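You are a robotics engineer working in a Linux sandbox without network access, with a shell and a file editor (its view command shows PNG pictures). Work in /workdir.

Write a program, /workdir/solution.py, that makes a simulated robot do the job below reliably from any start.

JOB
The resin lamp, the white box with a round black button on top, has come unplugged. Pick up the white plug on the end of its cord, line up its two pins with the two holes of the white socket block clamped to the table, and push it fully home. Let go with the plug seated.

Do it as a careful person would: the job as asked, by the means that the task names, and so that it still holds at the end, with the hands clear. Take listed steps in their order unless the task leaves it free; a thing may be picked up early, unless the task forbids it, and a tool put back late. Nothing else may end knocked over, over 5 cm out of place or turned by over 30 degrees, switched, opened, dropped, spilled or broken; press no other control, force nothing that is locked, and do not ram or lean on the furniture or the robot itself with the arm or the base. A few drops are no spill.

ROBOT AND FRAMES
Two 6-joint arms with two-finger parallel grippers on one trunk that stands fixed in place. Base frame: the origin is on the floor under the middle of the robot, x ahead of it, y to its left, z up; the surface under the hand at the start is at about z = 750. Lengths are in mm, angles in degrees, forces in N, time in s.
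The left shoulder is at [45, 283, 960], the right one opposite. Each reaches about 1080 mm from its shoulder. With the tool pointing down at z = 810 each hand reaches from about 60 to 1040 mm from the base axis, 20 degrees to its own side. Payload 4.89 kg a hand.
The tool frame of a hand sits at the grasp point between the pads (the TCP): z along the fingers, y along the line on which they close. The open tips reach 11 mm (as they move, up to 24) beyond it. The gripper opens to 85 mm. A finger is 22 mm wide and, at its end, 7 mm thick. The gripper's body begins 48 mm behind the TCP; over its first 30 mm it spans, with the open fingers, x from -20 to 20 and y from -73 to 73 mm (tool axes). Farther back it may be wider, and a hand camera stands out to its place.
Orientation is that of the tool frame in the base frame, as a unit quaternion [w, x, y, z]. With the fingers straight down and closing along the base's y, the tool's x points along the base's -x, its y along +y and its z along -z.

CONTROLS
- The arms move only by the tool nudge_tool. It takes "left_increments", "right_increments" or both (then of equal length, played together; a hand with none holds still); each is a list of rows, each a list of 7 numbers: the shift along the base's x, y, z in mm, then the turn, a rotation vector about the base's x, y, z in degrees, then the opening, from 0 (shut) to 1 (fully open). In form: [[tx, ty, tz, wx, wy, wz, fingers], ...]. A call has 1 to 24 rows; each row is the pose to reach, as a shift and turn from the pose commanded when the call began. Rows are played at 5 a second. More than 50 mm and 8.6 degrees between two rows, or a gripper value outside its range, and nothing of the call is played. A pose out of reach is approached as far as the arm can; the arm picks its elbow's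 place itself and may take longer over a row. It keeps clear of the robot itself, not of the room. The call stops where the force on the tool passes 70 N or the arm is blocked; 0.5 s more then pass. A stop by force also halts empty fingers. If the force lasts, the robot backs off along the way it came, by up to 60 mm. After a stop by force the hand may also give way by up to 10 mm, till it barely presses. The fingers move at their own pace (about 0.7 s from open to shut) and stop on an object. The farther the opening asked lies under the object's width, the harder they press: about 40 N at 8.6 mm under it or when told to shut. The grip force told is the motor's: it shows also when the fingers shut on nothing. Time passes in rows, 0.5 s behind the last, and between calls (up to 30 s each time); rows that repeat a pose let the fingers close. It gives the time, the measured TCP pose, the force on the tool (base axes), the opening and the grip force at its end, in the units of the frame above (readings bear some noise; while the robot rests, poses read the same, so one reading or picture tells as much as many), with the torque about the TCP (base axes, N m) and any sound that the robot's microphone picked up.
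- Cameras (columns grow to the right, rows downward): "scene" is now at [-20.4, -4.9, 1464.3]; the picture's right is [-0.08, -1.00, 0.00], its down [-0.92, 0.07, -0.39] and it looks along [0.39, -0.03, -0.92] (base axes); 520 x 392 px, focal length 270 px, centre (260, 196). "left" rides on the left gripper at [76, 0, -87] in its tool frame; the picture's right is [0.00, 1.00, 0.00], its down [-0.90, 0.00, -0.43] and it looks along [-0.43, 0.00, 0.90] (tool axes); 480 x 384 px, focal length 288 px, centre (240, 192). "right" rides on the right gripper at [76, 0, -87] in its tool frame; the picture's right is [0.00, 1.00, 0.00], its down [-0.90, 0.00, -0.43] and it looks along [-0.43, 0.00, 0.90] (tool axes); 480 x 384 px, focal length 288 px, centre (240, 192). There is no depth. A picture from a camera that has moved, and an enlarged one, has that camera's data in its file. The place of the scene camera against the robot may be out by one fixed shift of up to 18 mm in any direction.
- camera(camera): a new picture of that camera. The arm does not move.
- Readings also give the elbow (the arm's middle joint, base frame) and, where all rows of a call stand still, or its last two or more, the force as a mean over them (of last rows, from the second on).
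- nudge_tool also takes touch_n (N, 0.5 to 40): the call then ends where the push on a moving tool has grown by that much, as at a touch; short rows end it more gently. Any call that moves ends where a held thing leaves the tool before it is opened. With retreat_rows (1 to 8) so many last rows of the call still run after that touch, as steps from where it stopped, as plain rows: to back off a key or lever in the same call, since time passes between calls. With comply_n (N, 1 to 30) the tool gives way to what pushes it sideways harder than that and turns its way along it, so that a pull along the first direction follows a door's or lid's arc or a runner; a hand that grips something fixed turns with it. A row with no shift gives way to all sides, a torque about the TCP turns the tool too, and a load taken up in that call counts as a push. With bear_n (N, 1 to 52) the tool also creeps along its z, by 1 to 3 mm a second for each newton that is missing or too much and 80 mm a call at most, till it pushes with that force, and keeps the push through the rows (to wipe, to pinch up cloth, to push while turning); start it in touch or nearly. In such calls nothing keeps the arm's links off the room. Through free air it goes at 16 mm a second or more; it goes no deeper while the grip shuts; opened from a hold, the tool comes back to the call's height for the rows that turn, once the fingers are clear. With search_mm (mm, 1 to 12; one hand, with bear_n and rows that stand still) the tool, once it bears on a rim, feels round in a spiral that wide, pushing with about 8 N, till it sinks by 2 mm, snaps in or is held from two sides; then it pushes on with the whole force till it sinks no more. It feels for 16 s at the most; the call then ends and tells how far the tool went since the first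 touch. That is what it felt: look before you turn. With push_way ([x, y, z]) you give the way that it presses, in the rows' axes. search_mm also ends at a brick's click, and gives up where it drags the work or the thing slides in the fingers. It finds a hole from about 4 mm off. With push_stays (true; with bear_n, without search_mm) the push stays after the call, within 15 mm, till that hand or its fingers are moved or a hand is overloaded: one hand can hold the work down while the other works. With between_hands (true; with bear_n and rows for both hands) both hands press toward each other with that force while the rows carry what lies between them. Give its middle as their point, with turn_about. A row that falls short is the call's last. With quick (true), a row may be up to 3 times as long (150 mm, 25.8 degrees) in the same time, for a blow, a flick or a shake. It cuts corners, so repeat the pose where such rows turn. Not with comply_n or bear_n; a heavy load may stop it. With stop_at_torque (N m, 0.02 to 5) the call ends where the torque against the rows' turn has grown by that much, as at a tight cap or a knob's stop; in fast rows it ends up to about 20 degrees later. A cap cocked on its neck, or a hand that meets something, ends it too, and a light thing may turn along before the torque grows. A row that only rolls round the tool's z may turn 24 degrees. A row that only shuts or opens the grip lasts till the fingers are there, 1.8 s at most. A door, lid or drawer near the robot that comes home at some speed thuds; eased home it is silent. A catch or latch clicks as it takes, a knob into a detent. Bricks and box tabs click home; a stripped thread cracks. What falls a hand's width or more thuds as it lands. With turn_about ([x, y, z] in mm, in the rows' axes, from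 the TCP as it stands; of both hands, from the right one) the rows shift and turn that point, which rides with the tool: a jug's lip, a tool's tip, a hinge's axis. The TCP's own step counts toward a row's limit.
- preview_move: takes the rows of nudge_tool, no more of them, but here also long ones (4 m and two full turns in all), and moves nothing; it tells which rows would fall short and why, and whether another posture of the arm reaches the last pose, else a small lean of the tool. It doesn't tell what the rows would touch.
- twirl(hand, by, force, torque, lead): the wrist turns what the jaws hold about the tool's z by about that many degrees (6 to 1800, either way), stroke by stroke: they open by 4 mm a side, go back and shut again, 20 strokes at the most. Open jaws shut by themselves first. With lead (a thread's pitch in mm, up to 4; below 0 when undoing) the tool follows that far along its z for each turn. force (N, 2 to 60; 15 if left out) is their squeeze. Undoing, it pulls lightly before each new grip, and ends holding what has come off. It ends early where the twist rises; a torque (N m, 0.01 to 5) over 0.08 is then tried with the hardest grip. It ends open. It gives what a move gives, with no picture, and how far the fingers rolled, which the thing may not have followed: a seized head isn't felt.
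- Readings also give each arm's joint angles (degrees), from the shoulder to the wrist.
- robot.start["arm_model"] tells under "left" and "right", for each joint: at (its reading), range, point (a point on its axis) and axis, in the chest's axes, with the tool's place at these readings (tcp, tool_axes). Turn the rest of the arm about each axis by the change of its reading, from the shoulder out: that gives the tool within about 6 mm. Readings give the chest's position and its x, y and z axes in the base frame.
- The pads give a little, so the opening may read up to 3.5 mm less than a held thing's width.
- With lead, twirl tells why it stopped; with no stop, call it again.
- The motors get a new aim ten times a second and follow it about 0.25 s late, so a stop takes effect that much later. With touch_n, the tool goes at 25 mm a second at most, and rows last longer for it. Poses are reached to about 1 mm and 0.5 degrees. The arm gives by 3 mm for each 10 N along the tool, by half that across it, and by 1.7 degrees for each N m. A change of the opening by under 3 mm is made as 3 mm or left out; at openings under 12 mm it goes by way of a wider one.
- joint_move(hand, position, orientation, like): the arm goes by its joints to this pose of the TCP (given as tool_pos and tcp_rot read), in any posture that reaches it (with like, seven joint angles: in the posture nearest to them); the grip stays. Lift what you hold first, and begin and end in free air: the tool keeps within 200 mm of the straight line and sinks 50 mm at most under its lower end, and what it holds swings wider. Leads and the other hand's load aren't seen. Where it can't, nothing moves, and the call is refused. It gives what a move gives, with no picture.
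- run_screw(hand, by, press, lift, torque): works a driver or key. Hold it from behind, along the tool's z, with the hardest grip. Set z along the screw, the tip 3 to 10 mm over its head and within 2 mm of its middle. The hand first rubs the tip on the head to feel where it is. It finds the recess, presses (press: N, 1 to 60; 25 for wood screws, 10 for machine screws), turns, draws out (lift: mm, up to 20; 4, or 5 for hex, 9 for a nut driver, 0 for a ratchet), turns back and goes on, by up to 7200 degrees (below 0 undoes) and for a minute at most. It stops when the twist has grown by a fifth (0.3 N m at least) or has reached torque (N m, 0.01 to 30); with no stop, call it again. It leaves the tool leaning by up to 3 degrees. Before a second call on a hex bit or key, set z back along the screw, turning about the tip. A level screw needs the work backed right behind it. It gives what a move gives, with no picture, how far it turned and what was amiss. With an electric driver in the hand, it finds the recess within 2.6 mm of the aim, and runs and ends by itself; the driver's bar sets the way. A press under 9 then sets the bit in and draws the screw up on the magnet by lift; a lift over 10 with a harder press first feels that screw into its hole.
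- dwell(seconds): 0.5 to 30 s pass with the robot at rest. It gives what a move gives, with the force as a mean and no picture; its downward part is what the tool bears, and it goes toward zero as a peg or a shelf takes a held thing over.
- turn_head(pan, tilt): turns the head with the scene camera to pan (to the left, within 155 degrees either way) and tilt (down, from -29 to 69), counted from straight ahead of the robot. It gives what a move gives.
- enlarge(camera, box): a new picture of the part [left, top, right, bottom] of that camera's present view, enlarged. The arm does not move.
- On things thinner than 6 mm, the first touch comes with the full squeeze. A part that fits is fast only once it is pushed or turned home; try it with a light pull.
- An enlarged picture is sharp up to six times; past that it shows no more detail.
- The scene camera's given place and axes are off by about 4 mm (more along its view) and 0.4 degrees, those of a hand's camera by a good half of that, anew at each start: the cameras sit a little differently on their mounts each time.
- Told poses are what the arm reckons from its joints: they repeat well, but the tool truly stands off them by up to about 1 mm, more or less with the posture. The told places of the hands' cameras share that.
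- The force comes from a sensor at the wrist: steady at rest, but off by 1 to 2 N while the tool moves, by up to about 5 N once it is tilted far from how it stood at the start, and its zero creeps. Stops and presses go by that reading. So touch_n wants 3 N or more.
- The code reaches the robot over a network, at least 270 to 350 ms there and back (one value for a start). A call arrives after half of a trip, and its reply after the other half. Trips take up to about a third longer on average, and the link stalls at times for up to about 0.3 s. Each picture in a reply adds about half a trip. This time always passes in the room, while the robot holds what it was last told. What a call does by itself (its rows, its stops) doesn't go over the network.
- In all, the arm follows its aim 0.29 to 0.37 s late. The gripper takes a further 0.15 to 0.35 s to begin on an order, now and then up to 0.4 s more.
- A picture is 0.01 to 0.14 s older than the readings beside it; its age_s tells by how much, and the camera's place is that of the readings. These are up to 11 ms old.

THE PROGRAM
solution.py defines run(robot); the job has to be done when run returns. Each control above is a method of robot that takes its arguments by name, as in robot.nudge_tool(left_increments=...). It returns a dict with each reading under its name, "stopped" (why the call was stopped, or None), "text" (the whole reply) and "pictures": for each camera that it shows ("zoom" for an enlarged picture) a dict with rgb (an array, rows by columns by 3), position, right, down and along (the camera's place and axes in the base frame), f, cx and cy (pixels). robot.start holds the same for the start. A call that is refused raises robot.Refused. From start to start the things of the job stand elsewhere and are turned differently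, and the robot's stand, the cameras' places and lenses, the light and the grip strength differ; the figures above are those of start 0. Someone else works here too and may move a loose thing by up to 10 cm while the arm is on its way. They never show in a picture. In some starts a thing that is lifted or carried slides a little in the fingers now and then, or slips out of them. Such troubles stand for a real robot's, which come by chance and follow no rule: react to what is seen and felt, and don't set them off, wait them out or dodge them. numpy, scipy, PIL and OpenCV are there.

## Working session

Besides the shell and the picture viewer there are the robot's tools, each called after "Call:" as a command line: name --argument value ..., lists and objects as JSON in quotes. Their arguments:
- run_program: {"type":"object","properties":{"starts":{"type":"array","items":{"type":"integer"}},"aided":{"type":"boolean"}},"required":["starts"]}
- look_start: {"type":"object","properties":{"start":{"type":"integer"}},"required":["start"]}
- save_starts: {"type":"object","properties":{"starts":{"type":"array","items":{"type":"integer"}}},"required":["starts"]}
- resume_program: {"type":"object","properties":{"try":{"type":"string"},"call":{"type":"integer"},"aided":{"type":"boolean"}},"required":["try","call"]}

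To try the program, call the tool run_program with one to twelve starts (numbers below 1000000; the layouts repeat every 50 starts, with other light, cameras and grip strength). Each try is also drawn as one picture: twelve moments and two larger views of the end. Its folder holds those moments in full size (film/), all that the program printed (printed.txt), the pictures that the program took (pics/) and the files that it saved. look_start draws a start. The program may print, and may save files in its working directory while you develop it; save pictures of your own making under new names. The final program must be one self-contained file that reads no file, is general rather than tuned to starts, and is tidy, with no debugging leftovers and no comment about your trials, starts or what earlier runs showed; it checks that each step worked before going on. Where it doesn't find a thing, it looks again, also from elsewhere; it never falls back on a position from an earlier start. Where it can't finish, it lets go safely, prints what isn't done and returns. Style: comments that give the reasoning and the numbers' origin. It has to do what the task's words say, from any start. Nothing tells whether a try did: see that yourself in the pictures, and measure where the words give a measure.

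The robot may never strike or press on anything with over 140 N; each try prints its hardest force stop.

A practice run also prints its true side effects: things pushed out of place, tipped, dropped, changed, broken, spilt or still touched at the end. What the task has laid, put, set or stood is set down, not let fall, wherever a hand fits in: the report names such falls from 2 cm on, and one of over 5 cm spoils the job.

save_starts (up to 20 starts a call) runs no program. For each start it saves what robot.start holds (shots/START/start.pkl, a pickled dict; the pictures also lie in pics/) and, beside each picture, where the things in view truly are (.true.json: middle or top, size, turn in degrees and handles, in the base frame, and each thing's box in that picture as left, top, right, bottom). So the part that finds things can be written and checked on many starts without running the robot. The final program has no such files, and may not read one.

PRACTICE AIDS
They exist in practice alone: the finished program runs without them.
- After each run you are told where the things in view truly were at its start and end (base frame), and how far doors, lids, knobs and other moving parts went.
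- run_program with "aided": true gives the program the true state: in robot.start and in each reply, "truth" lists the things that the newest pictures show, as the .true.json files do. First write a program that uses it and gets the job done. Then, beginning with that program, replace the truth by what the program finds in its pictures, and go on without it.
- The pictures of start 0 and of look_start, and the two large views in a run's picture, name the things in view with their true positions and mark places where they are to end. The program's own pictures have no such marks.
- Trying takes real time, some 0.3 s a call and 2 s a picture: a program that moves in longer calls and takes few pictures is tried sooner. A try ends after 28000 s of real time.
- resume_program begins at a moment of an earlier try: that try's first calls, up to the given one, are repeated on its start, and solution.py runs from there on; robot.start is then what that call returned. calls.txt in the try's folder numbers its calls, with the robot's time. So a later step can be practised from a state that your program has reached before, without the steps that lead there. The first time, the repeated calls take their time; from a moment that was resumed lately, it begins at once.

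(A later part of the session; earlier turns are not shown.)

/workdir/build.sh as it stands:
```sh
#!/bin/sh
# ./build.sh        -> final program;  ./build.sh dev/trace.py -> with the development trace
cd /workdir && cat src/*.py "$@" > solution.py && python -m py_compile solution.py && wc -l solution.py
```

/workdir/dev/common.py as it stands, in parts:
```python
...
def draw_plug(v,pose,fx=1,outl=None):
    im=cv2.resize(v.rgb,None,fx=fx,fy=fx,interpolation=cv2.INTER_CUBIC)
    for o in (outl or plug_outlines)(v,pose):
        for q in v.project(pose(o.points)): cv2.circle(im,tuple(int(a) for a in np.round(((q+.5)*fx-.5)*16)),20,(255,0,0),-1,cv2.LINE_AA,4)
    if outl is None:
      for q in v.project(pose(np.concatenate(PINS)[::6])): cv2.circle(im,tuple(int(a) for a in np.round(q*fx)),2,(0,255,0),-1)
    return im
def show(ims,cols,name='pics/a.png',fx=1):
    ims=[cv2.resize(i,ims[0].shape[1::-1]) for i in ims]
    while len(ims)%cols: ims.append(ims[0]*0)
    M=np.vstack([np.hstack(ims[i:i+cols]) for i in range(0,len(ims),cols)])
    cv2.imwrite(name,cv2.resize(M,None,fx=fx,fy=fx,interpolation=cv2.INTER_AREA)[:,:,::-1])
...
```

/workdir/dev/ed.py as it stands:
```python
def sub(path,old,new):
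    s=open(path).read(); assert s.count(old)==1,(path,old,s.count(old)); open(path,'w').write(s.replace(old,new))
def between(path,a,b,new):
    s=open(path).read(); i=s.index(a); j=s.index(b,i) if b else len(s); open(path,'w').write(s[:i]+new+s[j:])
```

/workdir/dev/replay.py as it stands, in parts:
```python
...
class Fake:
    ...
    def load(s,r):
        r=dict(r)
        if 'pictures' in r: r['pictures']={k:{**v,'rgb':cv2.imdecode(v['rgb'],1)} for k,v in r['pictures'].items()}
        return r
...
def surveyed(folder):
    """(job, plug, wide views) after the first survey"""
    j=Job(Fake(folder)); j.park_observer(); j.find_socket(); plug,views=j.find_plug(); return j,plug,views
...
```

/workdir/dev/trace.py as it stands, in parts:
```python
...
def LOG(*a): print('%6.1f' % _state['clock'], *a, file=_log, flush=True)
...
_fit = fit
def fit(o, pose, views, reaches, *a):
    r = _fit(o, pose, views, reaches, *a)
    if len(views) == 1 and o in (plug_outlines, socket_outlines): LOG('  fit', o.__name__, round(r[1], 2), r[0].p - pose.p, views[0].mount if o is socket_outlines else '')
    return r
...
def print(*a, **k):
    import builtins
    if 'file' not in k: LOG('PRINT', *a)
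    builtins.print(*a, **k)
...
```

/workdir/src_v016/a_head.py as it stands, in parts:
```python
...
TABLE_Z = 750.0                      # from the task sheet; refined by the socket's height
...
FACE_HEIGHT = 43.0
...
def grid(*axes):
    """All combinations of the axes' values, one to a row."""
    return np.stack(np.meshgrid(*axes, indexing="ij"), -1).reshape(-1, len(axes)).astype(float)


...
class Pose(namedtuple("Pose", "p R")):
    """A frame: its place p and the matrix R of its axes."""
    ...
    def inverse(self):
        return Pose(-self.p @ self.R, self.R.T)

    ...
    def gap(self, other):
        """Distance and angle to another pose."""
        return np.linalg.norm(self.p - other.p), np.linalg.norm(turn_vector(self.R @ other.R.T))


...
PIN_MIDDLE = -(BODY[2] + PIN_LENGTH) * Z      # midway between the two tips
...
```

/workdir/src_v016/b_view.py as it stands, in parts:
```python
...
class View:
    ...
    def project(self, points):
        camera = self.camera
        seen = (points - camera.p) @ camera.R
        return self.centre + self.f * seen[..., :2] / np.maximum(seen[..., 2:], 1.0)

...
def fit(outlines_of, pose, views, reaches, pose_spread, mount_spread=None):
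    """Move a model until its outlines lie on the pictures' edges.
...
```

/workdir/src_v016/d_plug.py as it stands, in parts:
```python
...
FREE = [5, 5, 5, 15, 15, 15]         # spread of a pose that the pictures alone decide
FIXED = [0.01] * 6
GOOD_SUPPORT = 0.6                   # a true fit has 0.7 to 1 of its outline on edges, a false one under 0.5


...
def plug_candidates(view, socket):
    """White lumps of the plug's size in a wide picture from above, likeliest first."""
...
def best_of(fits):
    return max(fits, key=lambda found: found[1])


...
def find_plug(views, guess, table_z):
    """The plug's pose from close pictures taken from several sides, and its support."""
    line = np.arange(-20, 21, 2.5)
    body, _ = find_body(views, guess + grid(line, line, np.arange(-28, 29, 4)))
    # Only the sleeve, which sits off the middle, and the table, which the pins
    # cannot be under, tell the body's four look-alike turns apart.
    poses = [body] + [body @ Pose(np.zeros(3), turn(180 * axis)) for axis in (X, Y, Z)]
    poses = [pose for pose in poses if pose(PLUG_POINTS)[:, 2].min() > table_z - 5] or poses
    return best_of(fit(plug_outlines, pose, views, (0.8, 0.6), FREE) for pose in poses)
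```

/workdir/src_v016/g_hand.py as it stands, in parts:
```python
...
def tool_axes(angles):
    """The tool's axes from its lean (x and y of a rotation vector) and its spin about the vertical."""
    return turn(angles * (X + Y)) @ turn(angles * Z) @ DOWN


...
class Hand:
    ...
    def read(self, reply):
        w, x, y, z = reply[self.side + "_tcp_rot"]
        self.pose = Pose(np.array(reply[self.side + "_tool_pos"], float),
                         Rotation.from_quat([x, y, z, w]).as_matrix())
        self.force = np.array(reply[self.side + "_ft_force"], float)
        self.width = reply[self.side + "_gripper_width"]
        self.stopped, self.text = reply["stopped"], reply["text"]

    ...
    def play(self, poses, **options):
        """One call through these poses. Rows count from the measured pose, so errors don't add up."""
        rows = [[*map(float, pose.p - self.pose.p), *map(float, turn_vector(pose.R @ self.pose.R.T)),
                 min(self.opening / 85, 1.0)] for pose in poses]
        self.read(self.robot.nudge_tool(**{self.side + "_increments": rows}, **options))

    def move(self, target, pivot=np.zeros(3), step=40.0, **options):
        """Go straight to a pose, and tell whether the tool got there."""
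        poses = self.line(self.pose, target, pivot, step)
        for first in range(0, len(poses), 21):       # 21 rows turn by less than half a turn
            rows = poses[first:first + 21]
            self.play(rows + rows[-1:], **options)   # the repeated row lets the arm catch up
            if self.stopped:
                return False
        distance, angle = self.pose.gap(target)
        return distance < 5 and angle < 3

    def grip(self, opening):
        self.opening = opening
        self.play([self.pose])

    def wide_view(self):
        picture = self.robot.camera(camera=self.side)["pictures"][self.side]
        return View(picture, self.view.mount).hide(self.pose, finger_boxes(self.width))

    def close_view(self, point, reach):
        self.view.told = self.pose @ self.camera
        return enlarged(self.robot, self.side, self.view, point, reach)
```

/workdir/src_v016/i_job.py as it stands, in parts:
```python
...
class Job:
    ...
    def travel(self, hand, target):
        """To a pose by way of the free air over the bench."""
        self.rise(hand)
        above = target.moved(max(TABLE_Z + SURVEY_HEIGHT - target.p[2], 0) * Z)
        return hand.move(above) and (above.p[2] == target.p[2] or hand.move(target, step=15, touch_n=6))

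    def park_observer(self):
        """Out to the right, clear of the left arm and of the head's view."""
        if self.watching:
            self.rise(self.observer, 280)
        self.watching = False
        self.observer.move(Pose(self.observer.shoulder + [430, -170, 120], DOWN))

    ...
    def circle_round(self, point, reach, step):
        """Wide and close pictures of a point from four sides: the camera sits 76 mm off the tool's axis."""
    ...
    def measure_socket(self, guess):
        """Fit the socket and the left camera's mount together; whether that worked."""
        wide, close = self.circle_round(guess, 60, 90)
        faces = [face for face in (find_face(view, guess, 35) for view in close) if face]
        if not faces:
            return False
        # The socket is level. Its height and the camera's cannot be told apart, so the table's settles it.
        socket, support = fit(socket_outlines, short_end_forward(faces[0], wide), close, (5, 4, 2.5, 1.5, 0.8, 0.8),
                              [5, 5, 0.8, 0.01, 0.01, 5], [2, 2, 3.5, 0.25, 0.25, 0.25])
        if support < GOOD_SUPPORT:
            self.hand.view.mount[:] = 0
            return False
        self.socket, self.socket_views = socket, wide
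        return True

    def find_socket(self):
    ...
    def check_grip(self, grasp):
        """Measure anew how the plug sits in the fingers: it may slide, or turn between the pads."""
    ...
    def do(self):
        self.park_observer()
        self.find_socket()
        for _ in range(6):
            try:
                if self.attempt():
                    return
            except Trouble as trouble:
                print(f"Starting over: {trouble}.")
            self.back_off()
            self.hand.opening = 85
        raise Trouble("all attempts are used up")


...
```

View /workdir/runs/016_start71/film.png

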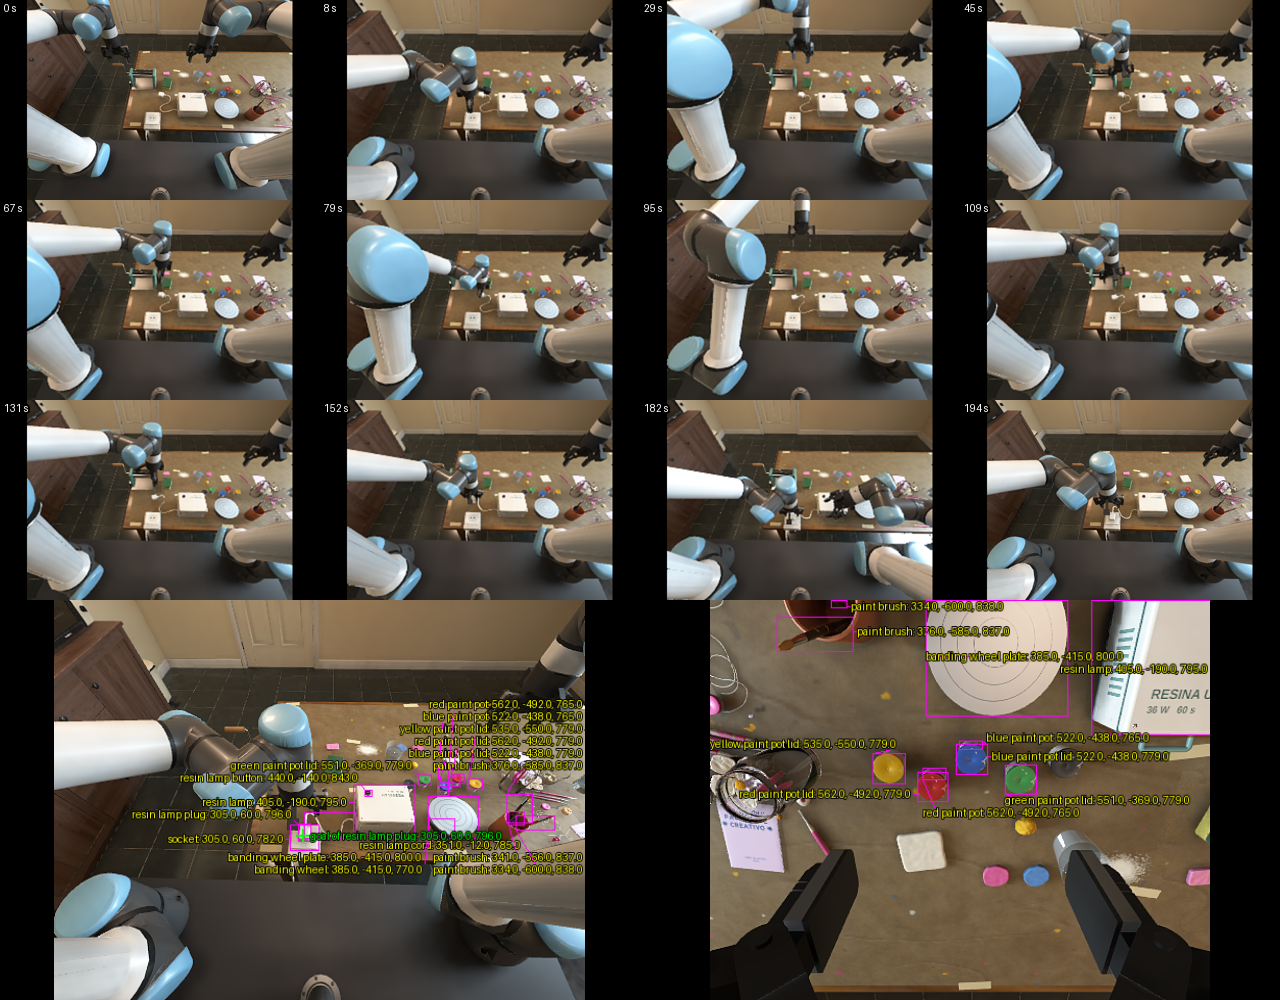

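```bash
cd /workdir && grep -h "look" runs/016_start67/trace.txt runs/016_start78/trace.txt; cat > dev/t_find.py <<'E'
"""python dev/t_find.py folder..: draws the first multi-view fit and the first look at the true plug"""
exec(open('dev/replay.py').read())
ims=[]; _fp=find_plug; _fb=find_body; looks=[]
def find_body(v,c):
    r=_fb(v,c)
    if len(v)==1: looks.append((v[0],*r))
    return r
def find_plug(v,g,z):
    r=_fp(v,g,z)
    near=[l for l in looks if np.linalg.norm((l[1].p-r[0].p)[:2])<25]
    print(r[0].p,round(r[1],2),'each',[round(fit(plug_outlines,r[0],[w],(0.6,),FIXED)[1],2) for w in v],'freed',[round(fit(plug_outlines,r[0],[w],(1.2,.8,0.6),[.7]*3+[.5]*3)[1],2) for w in v],'looks',[round(l[2],2) for l in near],'grain',round(v[0].grain,3))
    ims.extend(draw_plug(w,r[0]) for w in v[:3]); ims.append(draw_plug(near[0][0],near[0][1],1,body_outline)); return r
for f in sys.argv[1:]:
    looks.clear(); surveyed('runs/'+f)
show(ims,4,fx=.8)
E
python dev/t_find.py 016_start62 016_start67 016_start78 015_start11
```

```text
  30.9 look [656. 229. 791.] 0.48
  30.9 look [ 363. -353.  768.] 0.4
  30.9 look [ 583. -192.  787.] 0.78
  30.9 look [703.  50. 789.] 0.48
  30.9 look [630.  17. 770.] 0.6
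  30.9 look [ 495. -192.  771.] 0.46
  30.9 look [ 381. -186.  788.] 0.44
  29.9 look [452.  71. 789.] 0.79
  29.9 look [ 329. -292.  786.] 0.4
  29.9 look [609. 298. 773.] 0.48
  29.9 look [659.  77. 792.] 0.54
  29.9 look [ 328. -136.  787.] 0.45
  29.9 look [583.  62. 767.] 0.53
  29.9 look [ 451. -136.  792.] 0.47
  29.9 look [657. 259. 757.] 0.7
[443.09  71.26 781.23] 0.68 each [0.8, 0.67, 0.63, 0.62] freed [0.85, 0.82, 0.93, 0.85] looks [0.91] grain 0.012
[ 584.02 -188.78  780.67] 0.74 each [0.86, 0.69, 0.64, 0.8] freed [0.94, 0.9, 0.85, 0.86] looks [0.78] grain 0.013
[450.2   71.81 781.16] 0.94 each [0.88, 0.98, 0.92, 0.97] freed [0.97, 0.98, 0.95, 0.99] looks [0.79] grain 0.014
[395.7   38.57 781.37] 0.88 each [0.78, 0.96, 0.83, 0.95] freed [0.98, 0.98, 0.94, 0.97] looks [0.79] grain 0.014
```

View /workdir/pics/a.png

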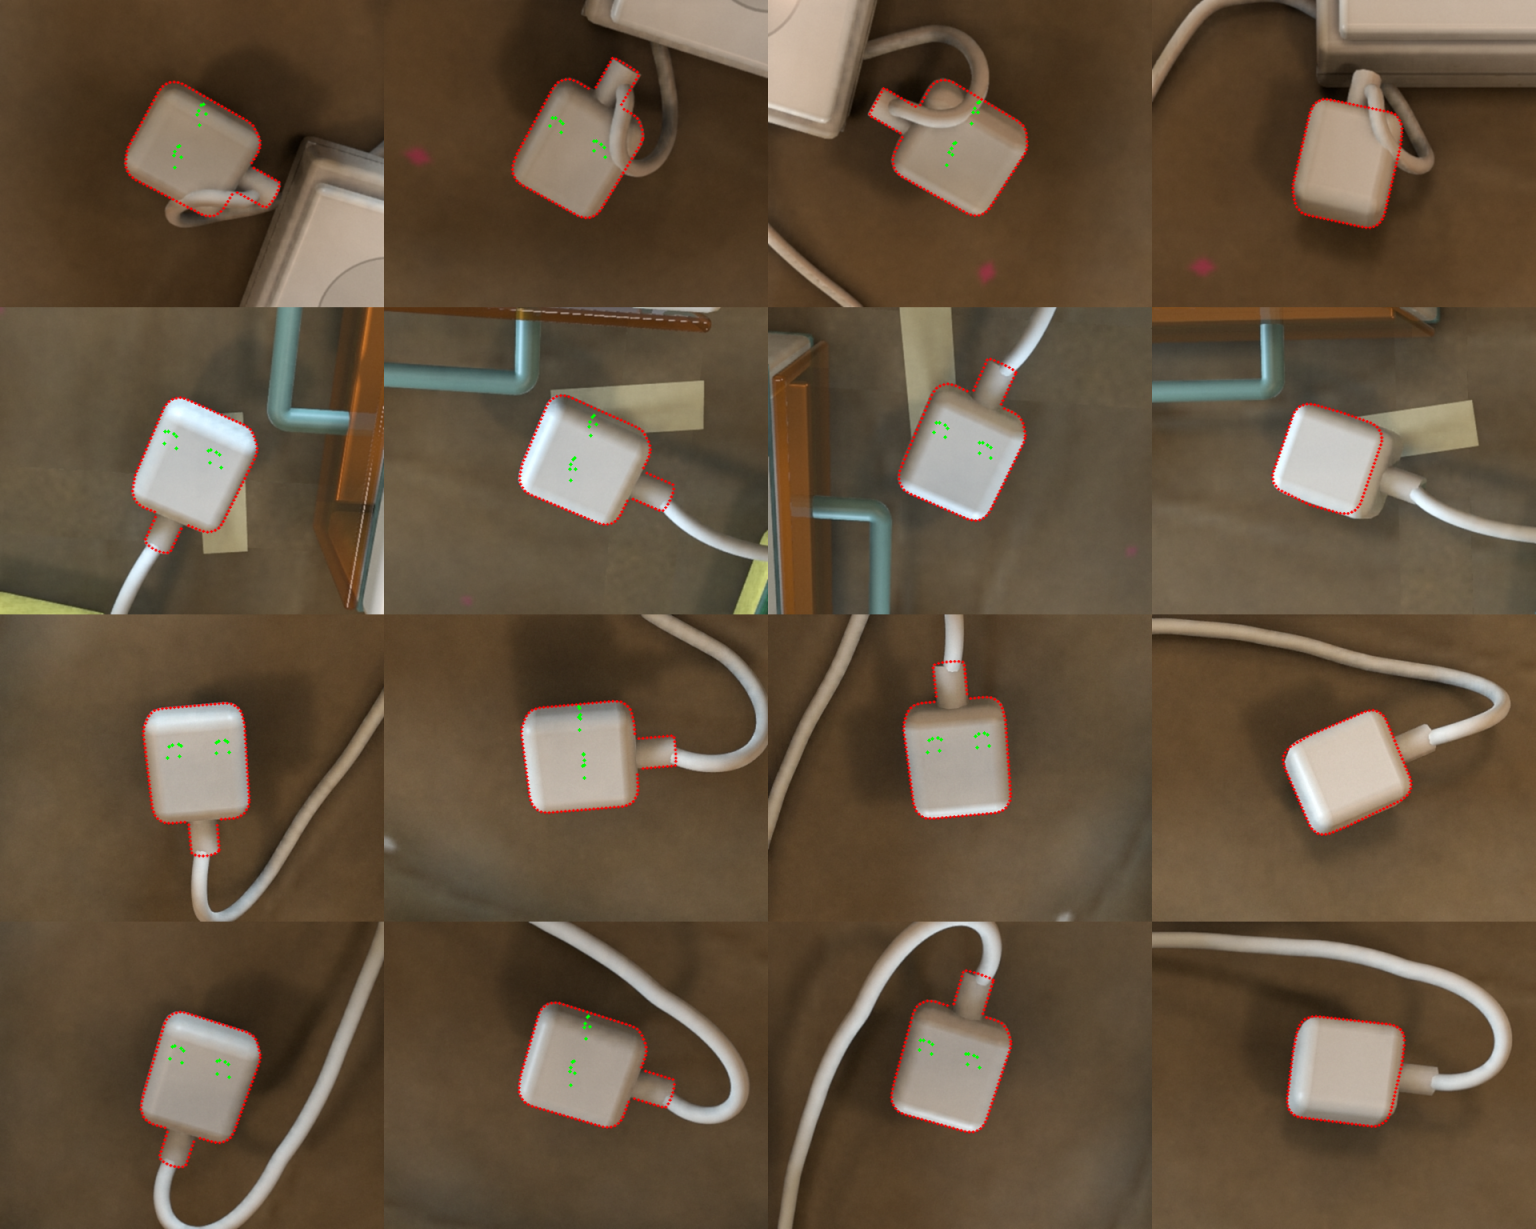

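```bash
cd /workdir && cat > dev/false.py <<'E'

def _do(self):
    self.park_observer(); self.find_socket(); hand=self.hand
    self.travel(hand, Pose(np.append(self.socket([280,-60,0])[:2], TABLE_Z + 340), tool_axes(25 * Y)))
    overview = hand.wide_view(); line = np.arange(-30, 31, 2.5); L=[]
    for guess in (*plug_candidates(overview, self.socket), *self.socket(grid((-35, 15), (-22, 22), (20,))), self.socket([223,-369,-28]), self.socket([310,-95,-25])):
        if (np.abs(overview.project(guess) - overview.centre) < overview.size / 2 - 15).all():
            L.append(find_body([hand.close_view(guess, 60)], guess + grid(line, line, (-10, 10))))
    for body,s in sorted(L,key=lambda l:-l[1])[1:7]:
        wide, close = self.circle_round(body.p, 55, 45)
        plug, support = find_plug(close, body.p, self.socket.p[2] - FACE_HEIGHT)
        LOG('FALSE', self.socket.inverse()(plug.p).round(), round(s,2), round(support,2), [round(_fit(plug_outlines,plug,[w],(1.2,.8,0.6),[.7]*3+[.5]*3)[1],2) for w in close])
Job.do=_do
E
./build.sh dev/trace.py dev/false.py
```

```text
1345 solution.py
```

Call:
run_program --starts '[78,11]'

```text
start 78: the program ran to its end; ended at 223 s after 137 calls; force stops 0; side effects: none; picture: runs/017_start78/film.png
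truly, at the start (base frame, mm): resin lamp plug middle [451.0, 72.0, 771.0], turned -157.0 degrees; socket middle [305.0, 60.0, 782.0], turned 90.0 degrees; rinsing cup middle [675.0, -272.0, 788.0], turned 90.0 degrees; resin lamp button middle [440.0, -140.0, 843.0], slid to -0.0 (shut 0.0, open 2.0); resin pot lid middle [528.0, -309.0, 779.0], turned 90.0 degrees; yellow clay ball middle [634.0, -350.0, 763.0]; resin pot middle [528.0, -309.0, 765.0], turned 90.0 degrees; green paint pot lid middle [551.0, -369.0, 779.0], turned 90.0 degrees; clay disc middle [739.0, -321.0, 754.0], turned 90.0 degrees; sponge middle [615.0, -35.0, 766.0]; green paint pot middle [551.0, -369.0, 765.0], turned 90.0 degrees; resin lamp middle [405.0, -190.0, 795.0], turned 90.0 degrees; clay disc middle [740.0, -391.0, 754.0], turned 90.0 degrees; clay roller crank middle [634.0, 193.0, 874.0], turned to 0.0 degrees (shut 0.0, open 360.0); pink polymer clay slab middle [740.0, -30.0, 754.0], turned 96.0 degrees; blue paint pot lid middle [522.0, -438.0, 779.0], turned 90.0 degrees
truly, at the end (base frame, mm): resin lamp plug middle [451.0, 72.0, 771.0], turned -157.0 degrees; socket middle [305.0, 60.0, 782.0], turned 90.0 degrees; resin lamp button middle [440.0, -140.0, 843.0], slid to -0.0 (shut 0.0, open 2.0); resin lamp middle [405.0, -190.0, 795.0], turned 90.0 degrees; resin lamp drawer middle [442.0, -190.0, 774.0], slid to 0.0 (shut 0.0, open 100.0); resin lamp cord middle [399.0, 35.0, 762.0]; paint brush middle [376.0, -585.0, 837.0], turned 90.0 degrees; paint brush middle [341.0, -556.0, 837.0], turned 90.0 degrees; banding wheel plate middle [385.0, -415.0, 800.0], turned to -0.0 degrees (shut 0.0, open 360.0); blue paint pot lid middle [522.0, -438.0, 779.0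], turned 90.0 degrees; red paint pot lid middle [562.0, -492.0, 779.0], turned 90.0 degrees; paint brush middle [334.0, -600.0, 838.0], turned 91.0 degrees; resin pot lid middle [528.0, -309.0, 779.0], turned 90.0 degrees; green paint pot lid middle [551.0, -369.0, 779.0], turned 90.0 degrees; yellow paint pot lid middle [535.0, -550.0, 779.0], turned 90.0 degrees; blue paint pot middle [522.0, -438.0, 765.0], turned 90.0 degrees
truly, parts that move: resin lamp button slides from 0 (shut) to 2 (open) mm: -0 at the start, -0 to -0 on the way, -0 at the end; clay roller crank turns from 0 (shut) to 360 (open) degrees: 0 at the start, 0 to 0 on the way, 0 at the end; banding wheel plate turns from 0 (shut) to 360 (open) degrees: -0 at the start, -0 to -0 on the way, -0 at the end; back roller turns from 0 (shut) to 360 (open) degrees: 0 at the start, 0 to 0 on the way, 0 at the end; resin lamp drawer slides from 0 (shut) to 100 (open) mm: 0 at the start, 0 to 0 on the way, 0 at the end
The plug is home.

start 11: the program ran to its end; ended at 123 s after 76 calls; force stops 0; side effects: none; picture: runs/017_start11/film.png
truly, at the start (base frame, mm): resin lamp plug middle [395.0, 39.0, 771.0], turned 173.0 degrees; socket middle [255.0, 10.0, 782.0], turned 90.0 degrees; clay roller crank middle [584.0, 143.0, 874.0], turned to 0.0 degrees (shut 0.0, open 360.0); rinsing cup middle [625.0, -322.0, 788.0], turned 90.0 degrees; resin lamp button middle [390.0, -190.0, 843.0], slid to -0.0 (shut 0.0, open 2.0); back roller middle [556.0, 95.0, 855.0], turned to 0.0 degrees (shut 0.0, open 360.0); resin pot lid middle [478.0, -359.0, 779.0], turned 90.0 degrees; yellow clay ball middle [584.0, -400.0, 763.0]; resin pot middle [478.0, -359.0, 765.0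], turned 90.0 degrees; green paint pot lid middle [501.0, -419.0, 779.0], turned 90.0 degrees; sponge middle [565.0, -85.0, 766.0]; clay disc middle [689.0, -371.0, 754.0], turned 90.0 degrees; green paint pot middle [501.0, -419.0, 765.0], turned 90.0 degrees; resin lamp middle [355.0, -240.0, 795.0], turned 90.0 degrees; pink polymer clay slab middle [690.0, -80.0, 754.0], turned 96.0 degrees; clay disc middle [690.0, -441.0, 754.0], turned 90.0 degrees
truly, at the end (base frame, mm): resin lamp plug middle [395.0, 39.0, 771.0], turned 173.0 degrees; socket middle [255.0, 10.0, 782.0], turned 90.0 degrees; resin pot lid middle [478.0, -359.0, 779.0], turned 90.0 degrees; green paint pot lid middle [501.0, -419.0, 779.0], turned 90.0 degrees; resin pot middle [478.0, -359.0, 765.0], turned 90.0 degrees; green paint pot middle [501.0, -419.0, 765.0], turned 90.0 degrees; resin lamp button middle [390.0, -190.0, 843.0], slid to -0.0 (shut 0.0, open 2.0); rinsing cup middle [625.0, -322.0, 788.0], turned 90.0 degrees; resin lamp middle [355.0, -240.0, 795.0], turned 90.0 degrees; yellow clay ball middle [584.0, -400.0, 763.0]; blue paint pot lid middle [472.0, -488.0, 779.0], turned 90.0 degrees; resin lamp drawer middle [392.0, -240.0, 774.0], slid to 0.0 (shut 0.0, open 100.0); blue paint pot middle [472.0, -488.0, 765.0], turned 90.0 degrees; banding wheel plate middle [335.0, -465.0, 800.0], turned to -0.0 degrees (shut 0.0, open 360.0); red paint pot lid middle [512.0, -542.0, 779.0], turned 90.0 degrees; banding wheel middle [335.0, -465.0, 770.0], turned 90.0 degrees
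truly, parts that move: clay roller crank turns from 0 (shut) to 360 (open) degrees: 0 at the start, 0 to 0 on the way, 0 at the end; resin lamp button slides from 0 (shut) to 2 (open) mm: -0 at the start, -0 to -0 on the way, -0 at the end; back roller turns from 0 (shut) to 360 (open) degrees: 0 at the start, 0 to 0 on the way, 0 at the end; banding wheel plate turns from 0 (shut) to 360 (open) degrees: -0 at the start, -0 to -0 on the way, -0 at the end; resin lamp drawer slides from 0 (shut) to 100 (open) mm: 0 at the start, 0 to 0 on the way, 0 at the end
The plug is not in the socket: row 1 steps farther than a row can; nothing moved.
```

```bash
cd /workdir && grep -h FALSE runs/017*/trace.txt; ./build.sh dev/trace.py
```

```text
  72.7 FALSE [354.   9. -40.] 0.65 0.34 [0.41, 0.25, 0.38, 0.41]
 103.5 FALSE [ 280. -110.  -28.] 0.6 0.48 [0.51, 0.54, 0.44, 0.43]
  68.9 FALSE [274.   9. -35.] 0.6 0.39 [0.45, 0.47, 0.4, 0.24]
  97.3 FALSE [ 278. -111.  -28.] 0.59 0.53 [0.56, 0.58, 0.48, 0.58]
 125.5 FALSE [275.   9. -42.] 0.57 0.4 [0.48, 0.48, 0.36, 0.31]
 155.1 FALSE [ 223. -372.  -22.] 0.55 0.38 [0.45, 0.29, 0.42, 0.45]
 184.8 FALSE [362.  12. -32.] 0.53 0.37 [0.34, 0.24, 0.29, 0.61]
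 214.4 FALSE [  44. -180.   27.] 0.49 0.34 [0.38, 0.36, 0.32, 0.41]
1332 solution.py
```

```bash
cd /workdir && tail -8 runs/017_start11/trace.txt | cut -c1-250; python - <<'E'
import pickle
L=pickle.load(open('runs/017_start11/replies.pkl','rb'))
for n,kw,r in L[-7:-2]:
    print(n,{k:(len(v),[round(a,1) for a in v[-1]]) if 'incr' in k else v for k,v in kw.items()},r.get('left_tool_pos'),r.get('left_joint angles'),r.get('stopped'),[l for l in r['text'].split('\n') if not l.startswith(('left','right','chest','head','clock'))])
E
```

```text
 115.6   move fell short left [19.5 45.6]
 117.3   #69 l 14 {} [482.4, -343.0, 954.3] F [2.0, 4.2, -1.6] T [-0.5, 0.24, 0.08] w 85.0 0.0  ['left hand out of reach, approached as far as the arm can: row 1 (row 1: the arm would meet the other arm; short by 1.0 mm and 7.0 degrees)']
 117.3   move fell short left [18.7 89.9]
 119.5   #72 l 20 {} [482.7, -343.1, 954.4] F [1.1, 2.8, -1.3] T [-0.28, 0.12, 0.02] w 85.0 0.1  ['left hand out of reach, approached as far as the arm can: row 1 (row 1: the arm would meet the other arm; short by 1.0 mm and 7.0 degrees)']
 119.5   move fell short left [ 18.7 134.5]
 121.5   #74 l 22 {} [482.4, -343.5, 955.4] F [1.4, 3.2, -0.6] T [-0.44, 0.24, 0.03] w 85.0 0.1  ['left hand out of reach, approached as far as the arm can: row 2 (row 2: the arm would meet the other arm; short by 1.0 mm and 8.0 degrees)']
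 121.5 PRINT The plug is not in the socket: row 1 steps farther than a row can; nothing moved.
 123.2 cpu 25
nudge_tool {'left_increments': (14, [-4.4, -18.9, 0.5, -0.0, -0.3, -90.6, 1.0])} [482.4, -343.0, 954.3] [51.9, 61.1, 0.0, 24.5, 85.6, 89.6, 130.8] None []
camera {'camera': 'left'} None None None ['taken']
enlarge {'camera': 'left', 'box': [165, 62, 318, 184]} None None None ['3.14 times; it has an f, cx and cy of its own']
nudge_tool {'left_increments': (20, [-4.6, -18.1, 0.7, -0.1, -0.3, -134.9, 1.0])} [482.7, -343.1, 954.4] [51.9, 61.1, 0.0, 24.6, 85.6, 89.4, 130.3] None []
camera {'camera': 'left'} None None None ['taken']
```

```bash
cd /workdir && python - <<'E'
exec(open('dev/ed.py').read())
sub('src/g_hand.py','''            if self.stopped:
                return False
        distance, angle = self.pose.gap(target)
        return distance < 5 and angle < 3
''','''            distance, angle = self.pose.gap(rows[-1])
            if self.stopped or distance > 5 or angle > 3:
                return False
        return True
''')
sub('src/i_job.py','self.observer.shoulder + [430, -170, 120]','self.observer.shoulder + [360, -320, 120]')
sub('src/i_job.py','''            except Trouble as trouble:
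                print(f"Starting over''','''            except (Trouble, self.robot.Refused) as trouble:
                print(f"Starting over''')
sub('src/d_plug.py','''    return best_of(fit(plug_outlines, pose, views, (0.8, 0.6), FREE) for pose in poses)''',
'''    plug, _ = best_of(fit(plug_outlines, pose, views, (0.8, 0.6), FREE) for pose in poses)
    # Each view is judged by itself, as the arm's error of up to a millimetre differs between them.
    return plug, np.mean([fit(plug_outlines, plug, [view], (1.2, 0.8, 0.6), [0.7] * 3 + [0.5] * 3)[1] for view in views])''')
sub('src/d_plug.py','''GOOD_SUPPORT = 0.6                   # a true fit has 0.7 to 1 of its outline on edges, a false one under 0.5
''','''GOOD_SUPPORT = 0.68                  # a true fit has 0.8 to 1 of its outline on edges, a false one under 0.55
''')
sub('src/i_job.py','''        if support < GOOD_SUPPORT:
            self.hand.view.mount''','''        if support < 0.6:
            self.hand.view.mount''')
sub('dev/trace.py',"if len(views) == 1 and o in (plug_outlines, socket_outlines):","if len(views) == 1 and o in (plug_outlines, socket_outlines) and len(reaches) > 3:")
E
cat > dev/t_sock.py <<'E'
exec(open('dev/replay.py').read())
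_fit=fit
def fit(o,p,v,r,*a):
    x=_fit(o,p,v,r,*a)
    if o is socket_outlines and len(v)==4: print(round(x[1],2),[round(_fit(o,x[0],[w],(1.2,.8,.6),[.7]*3+[.05]*3)[1],2) for w in v],end=' ')
    return x
_fp=find_plug
def find_plug(*a):
    r=_fp(*a); print('plug',round(r[1],2),end=' '); return r
for f in sorted(glob.glob('runs/01[56]_start*')):
    print(f,end=' ')
    try: surveyed(f)
    except End: pass
    print()
E
python dev/t_sock.py
```

```text
runs/015_start0 1.0 [1.0, 1.0, 1.0, 1.0] plug 0.97 
runs/015_start11 0.99 [1.0, 1.0, 1.0, 1.0] plug 0.97 
runs/015_start12 0.98 [1.0, 1.0, 1.0, 1.0] plug 0.92 
runs/015_start14 1.0 [1.0, 1.0, 1.0, 1.0] plug 0.97 
runs/015_start6 1.0 [1.0, 1.0, 1.0, 1.0] plug 0.96 
runs/015_start7 1.0 [1.0, 1.0, 1.0, 1.0] plug 0.93 
runs/015_start8 0.98 [0.99, 1.0, 1.0, 1.0] plug 0.93 
runs/015_start9 0.94 [0.93, 0.96, 0.96, 0.97] plug 0.95 
runs/016_start62 0.94 [0.97, 0.98, 0.98, 0.97] plug 0.86 
runs/016_start65 1.0 [1.0, 1.0, 1.0, 1.0] plug 0.97 
runs/016_start66 0.93 [0.91, 0.94, 0.93, 0.95] plug 0.93 
runs/016_start67 1.0 [1.0, 1.0, 1.0, 1.0] plug 0.89 
runs/016_start69 0.98 [1.0, 1.0, 1.0, 1.0] plug 0.97 
runs/016_start70 1.0 [1.0, 1.0, 1.0, 1.0] plug 0.98 
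runs/016_start71 1.0 [1.0, 1.0, 1.0, 1.0] plug 0.97 
runs/016_start72 0.91 [1.0, 1.0, 1.0, 1.0] plug 0.96 
runs/016_start73 0.99 [1.0, 1.0, 1.0, 1.0] plug 0.96 
runs/016_start75 1.0 [1.0, 1.0, 1.0, 1.0] plug 0.97 
runs/016_start77 0.89 [0.87, 0.88, 0.88, 0.9] plug 0.95 
runs/016_start78 0.99 [1.0, 1.0, 1.0, 1.0] plug 0.97 
```

```bash
cd /workdir && python - <<'E'
exec(open('dev/ed.py').read())
sub('src/i_job.py','''        if support < 0.6:
            self.hand.view.mount''','''        if support < GOOD_SUPPORT:
            self.hand.view.mount''')
E
cat > dev/drop.py <<'E'

# DEV fault injection: lets the plug fall once near the socket, to exercise the recovery
_bring=Job.bring; _done=[]
def bring(self, plug, grasp, most=10.0):
    phase=PHASES[int(self.robot.start['left_tool_pos'][0]*10)%len(PHASES)]
    now=self.hand.pose@self.held; tips=self.socket.inverse()(plug(PIN_MIDDLE))
    if not _done and np.linalg.norm(tips[:2])<1 and (phase!='low' or self.watching):
        _done.append(1)
        share={'low':1,'hover':1,'edge':.55,'near':.8}[phase]
        _bring(self, Pose(now.p+share*(plug.p-now.p),plug.R), grasp, most)
        LOG('PRINT DROP',phase,self.socket.inverse()((self.hand.pose@self.held)(PIN_MIDDLE)))
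        self.hand.grip(70); self.hand.play([self.hand.pose]*4)
        self.hand.width=0; self.check_grip(grasp)
    return _bring(self, plug, grasp, most)
Job.bring=bring
PHASES=['low','hover','edge','near']
E
./build.sh dev/trace.py dev/drop.py
```

```text
1350 solution.py
```

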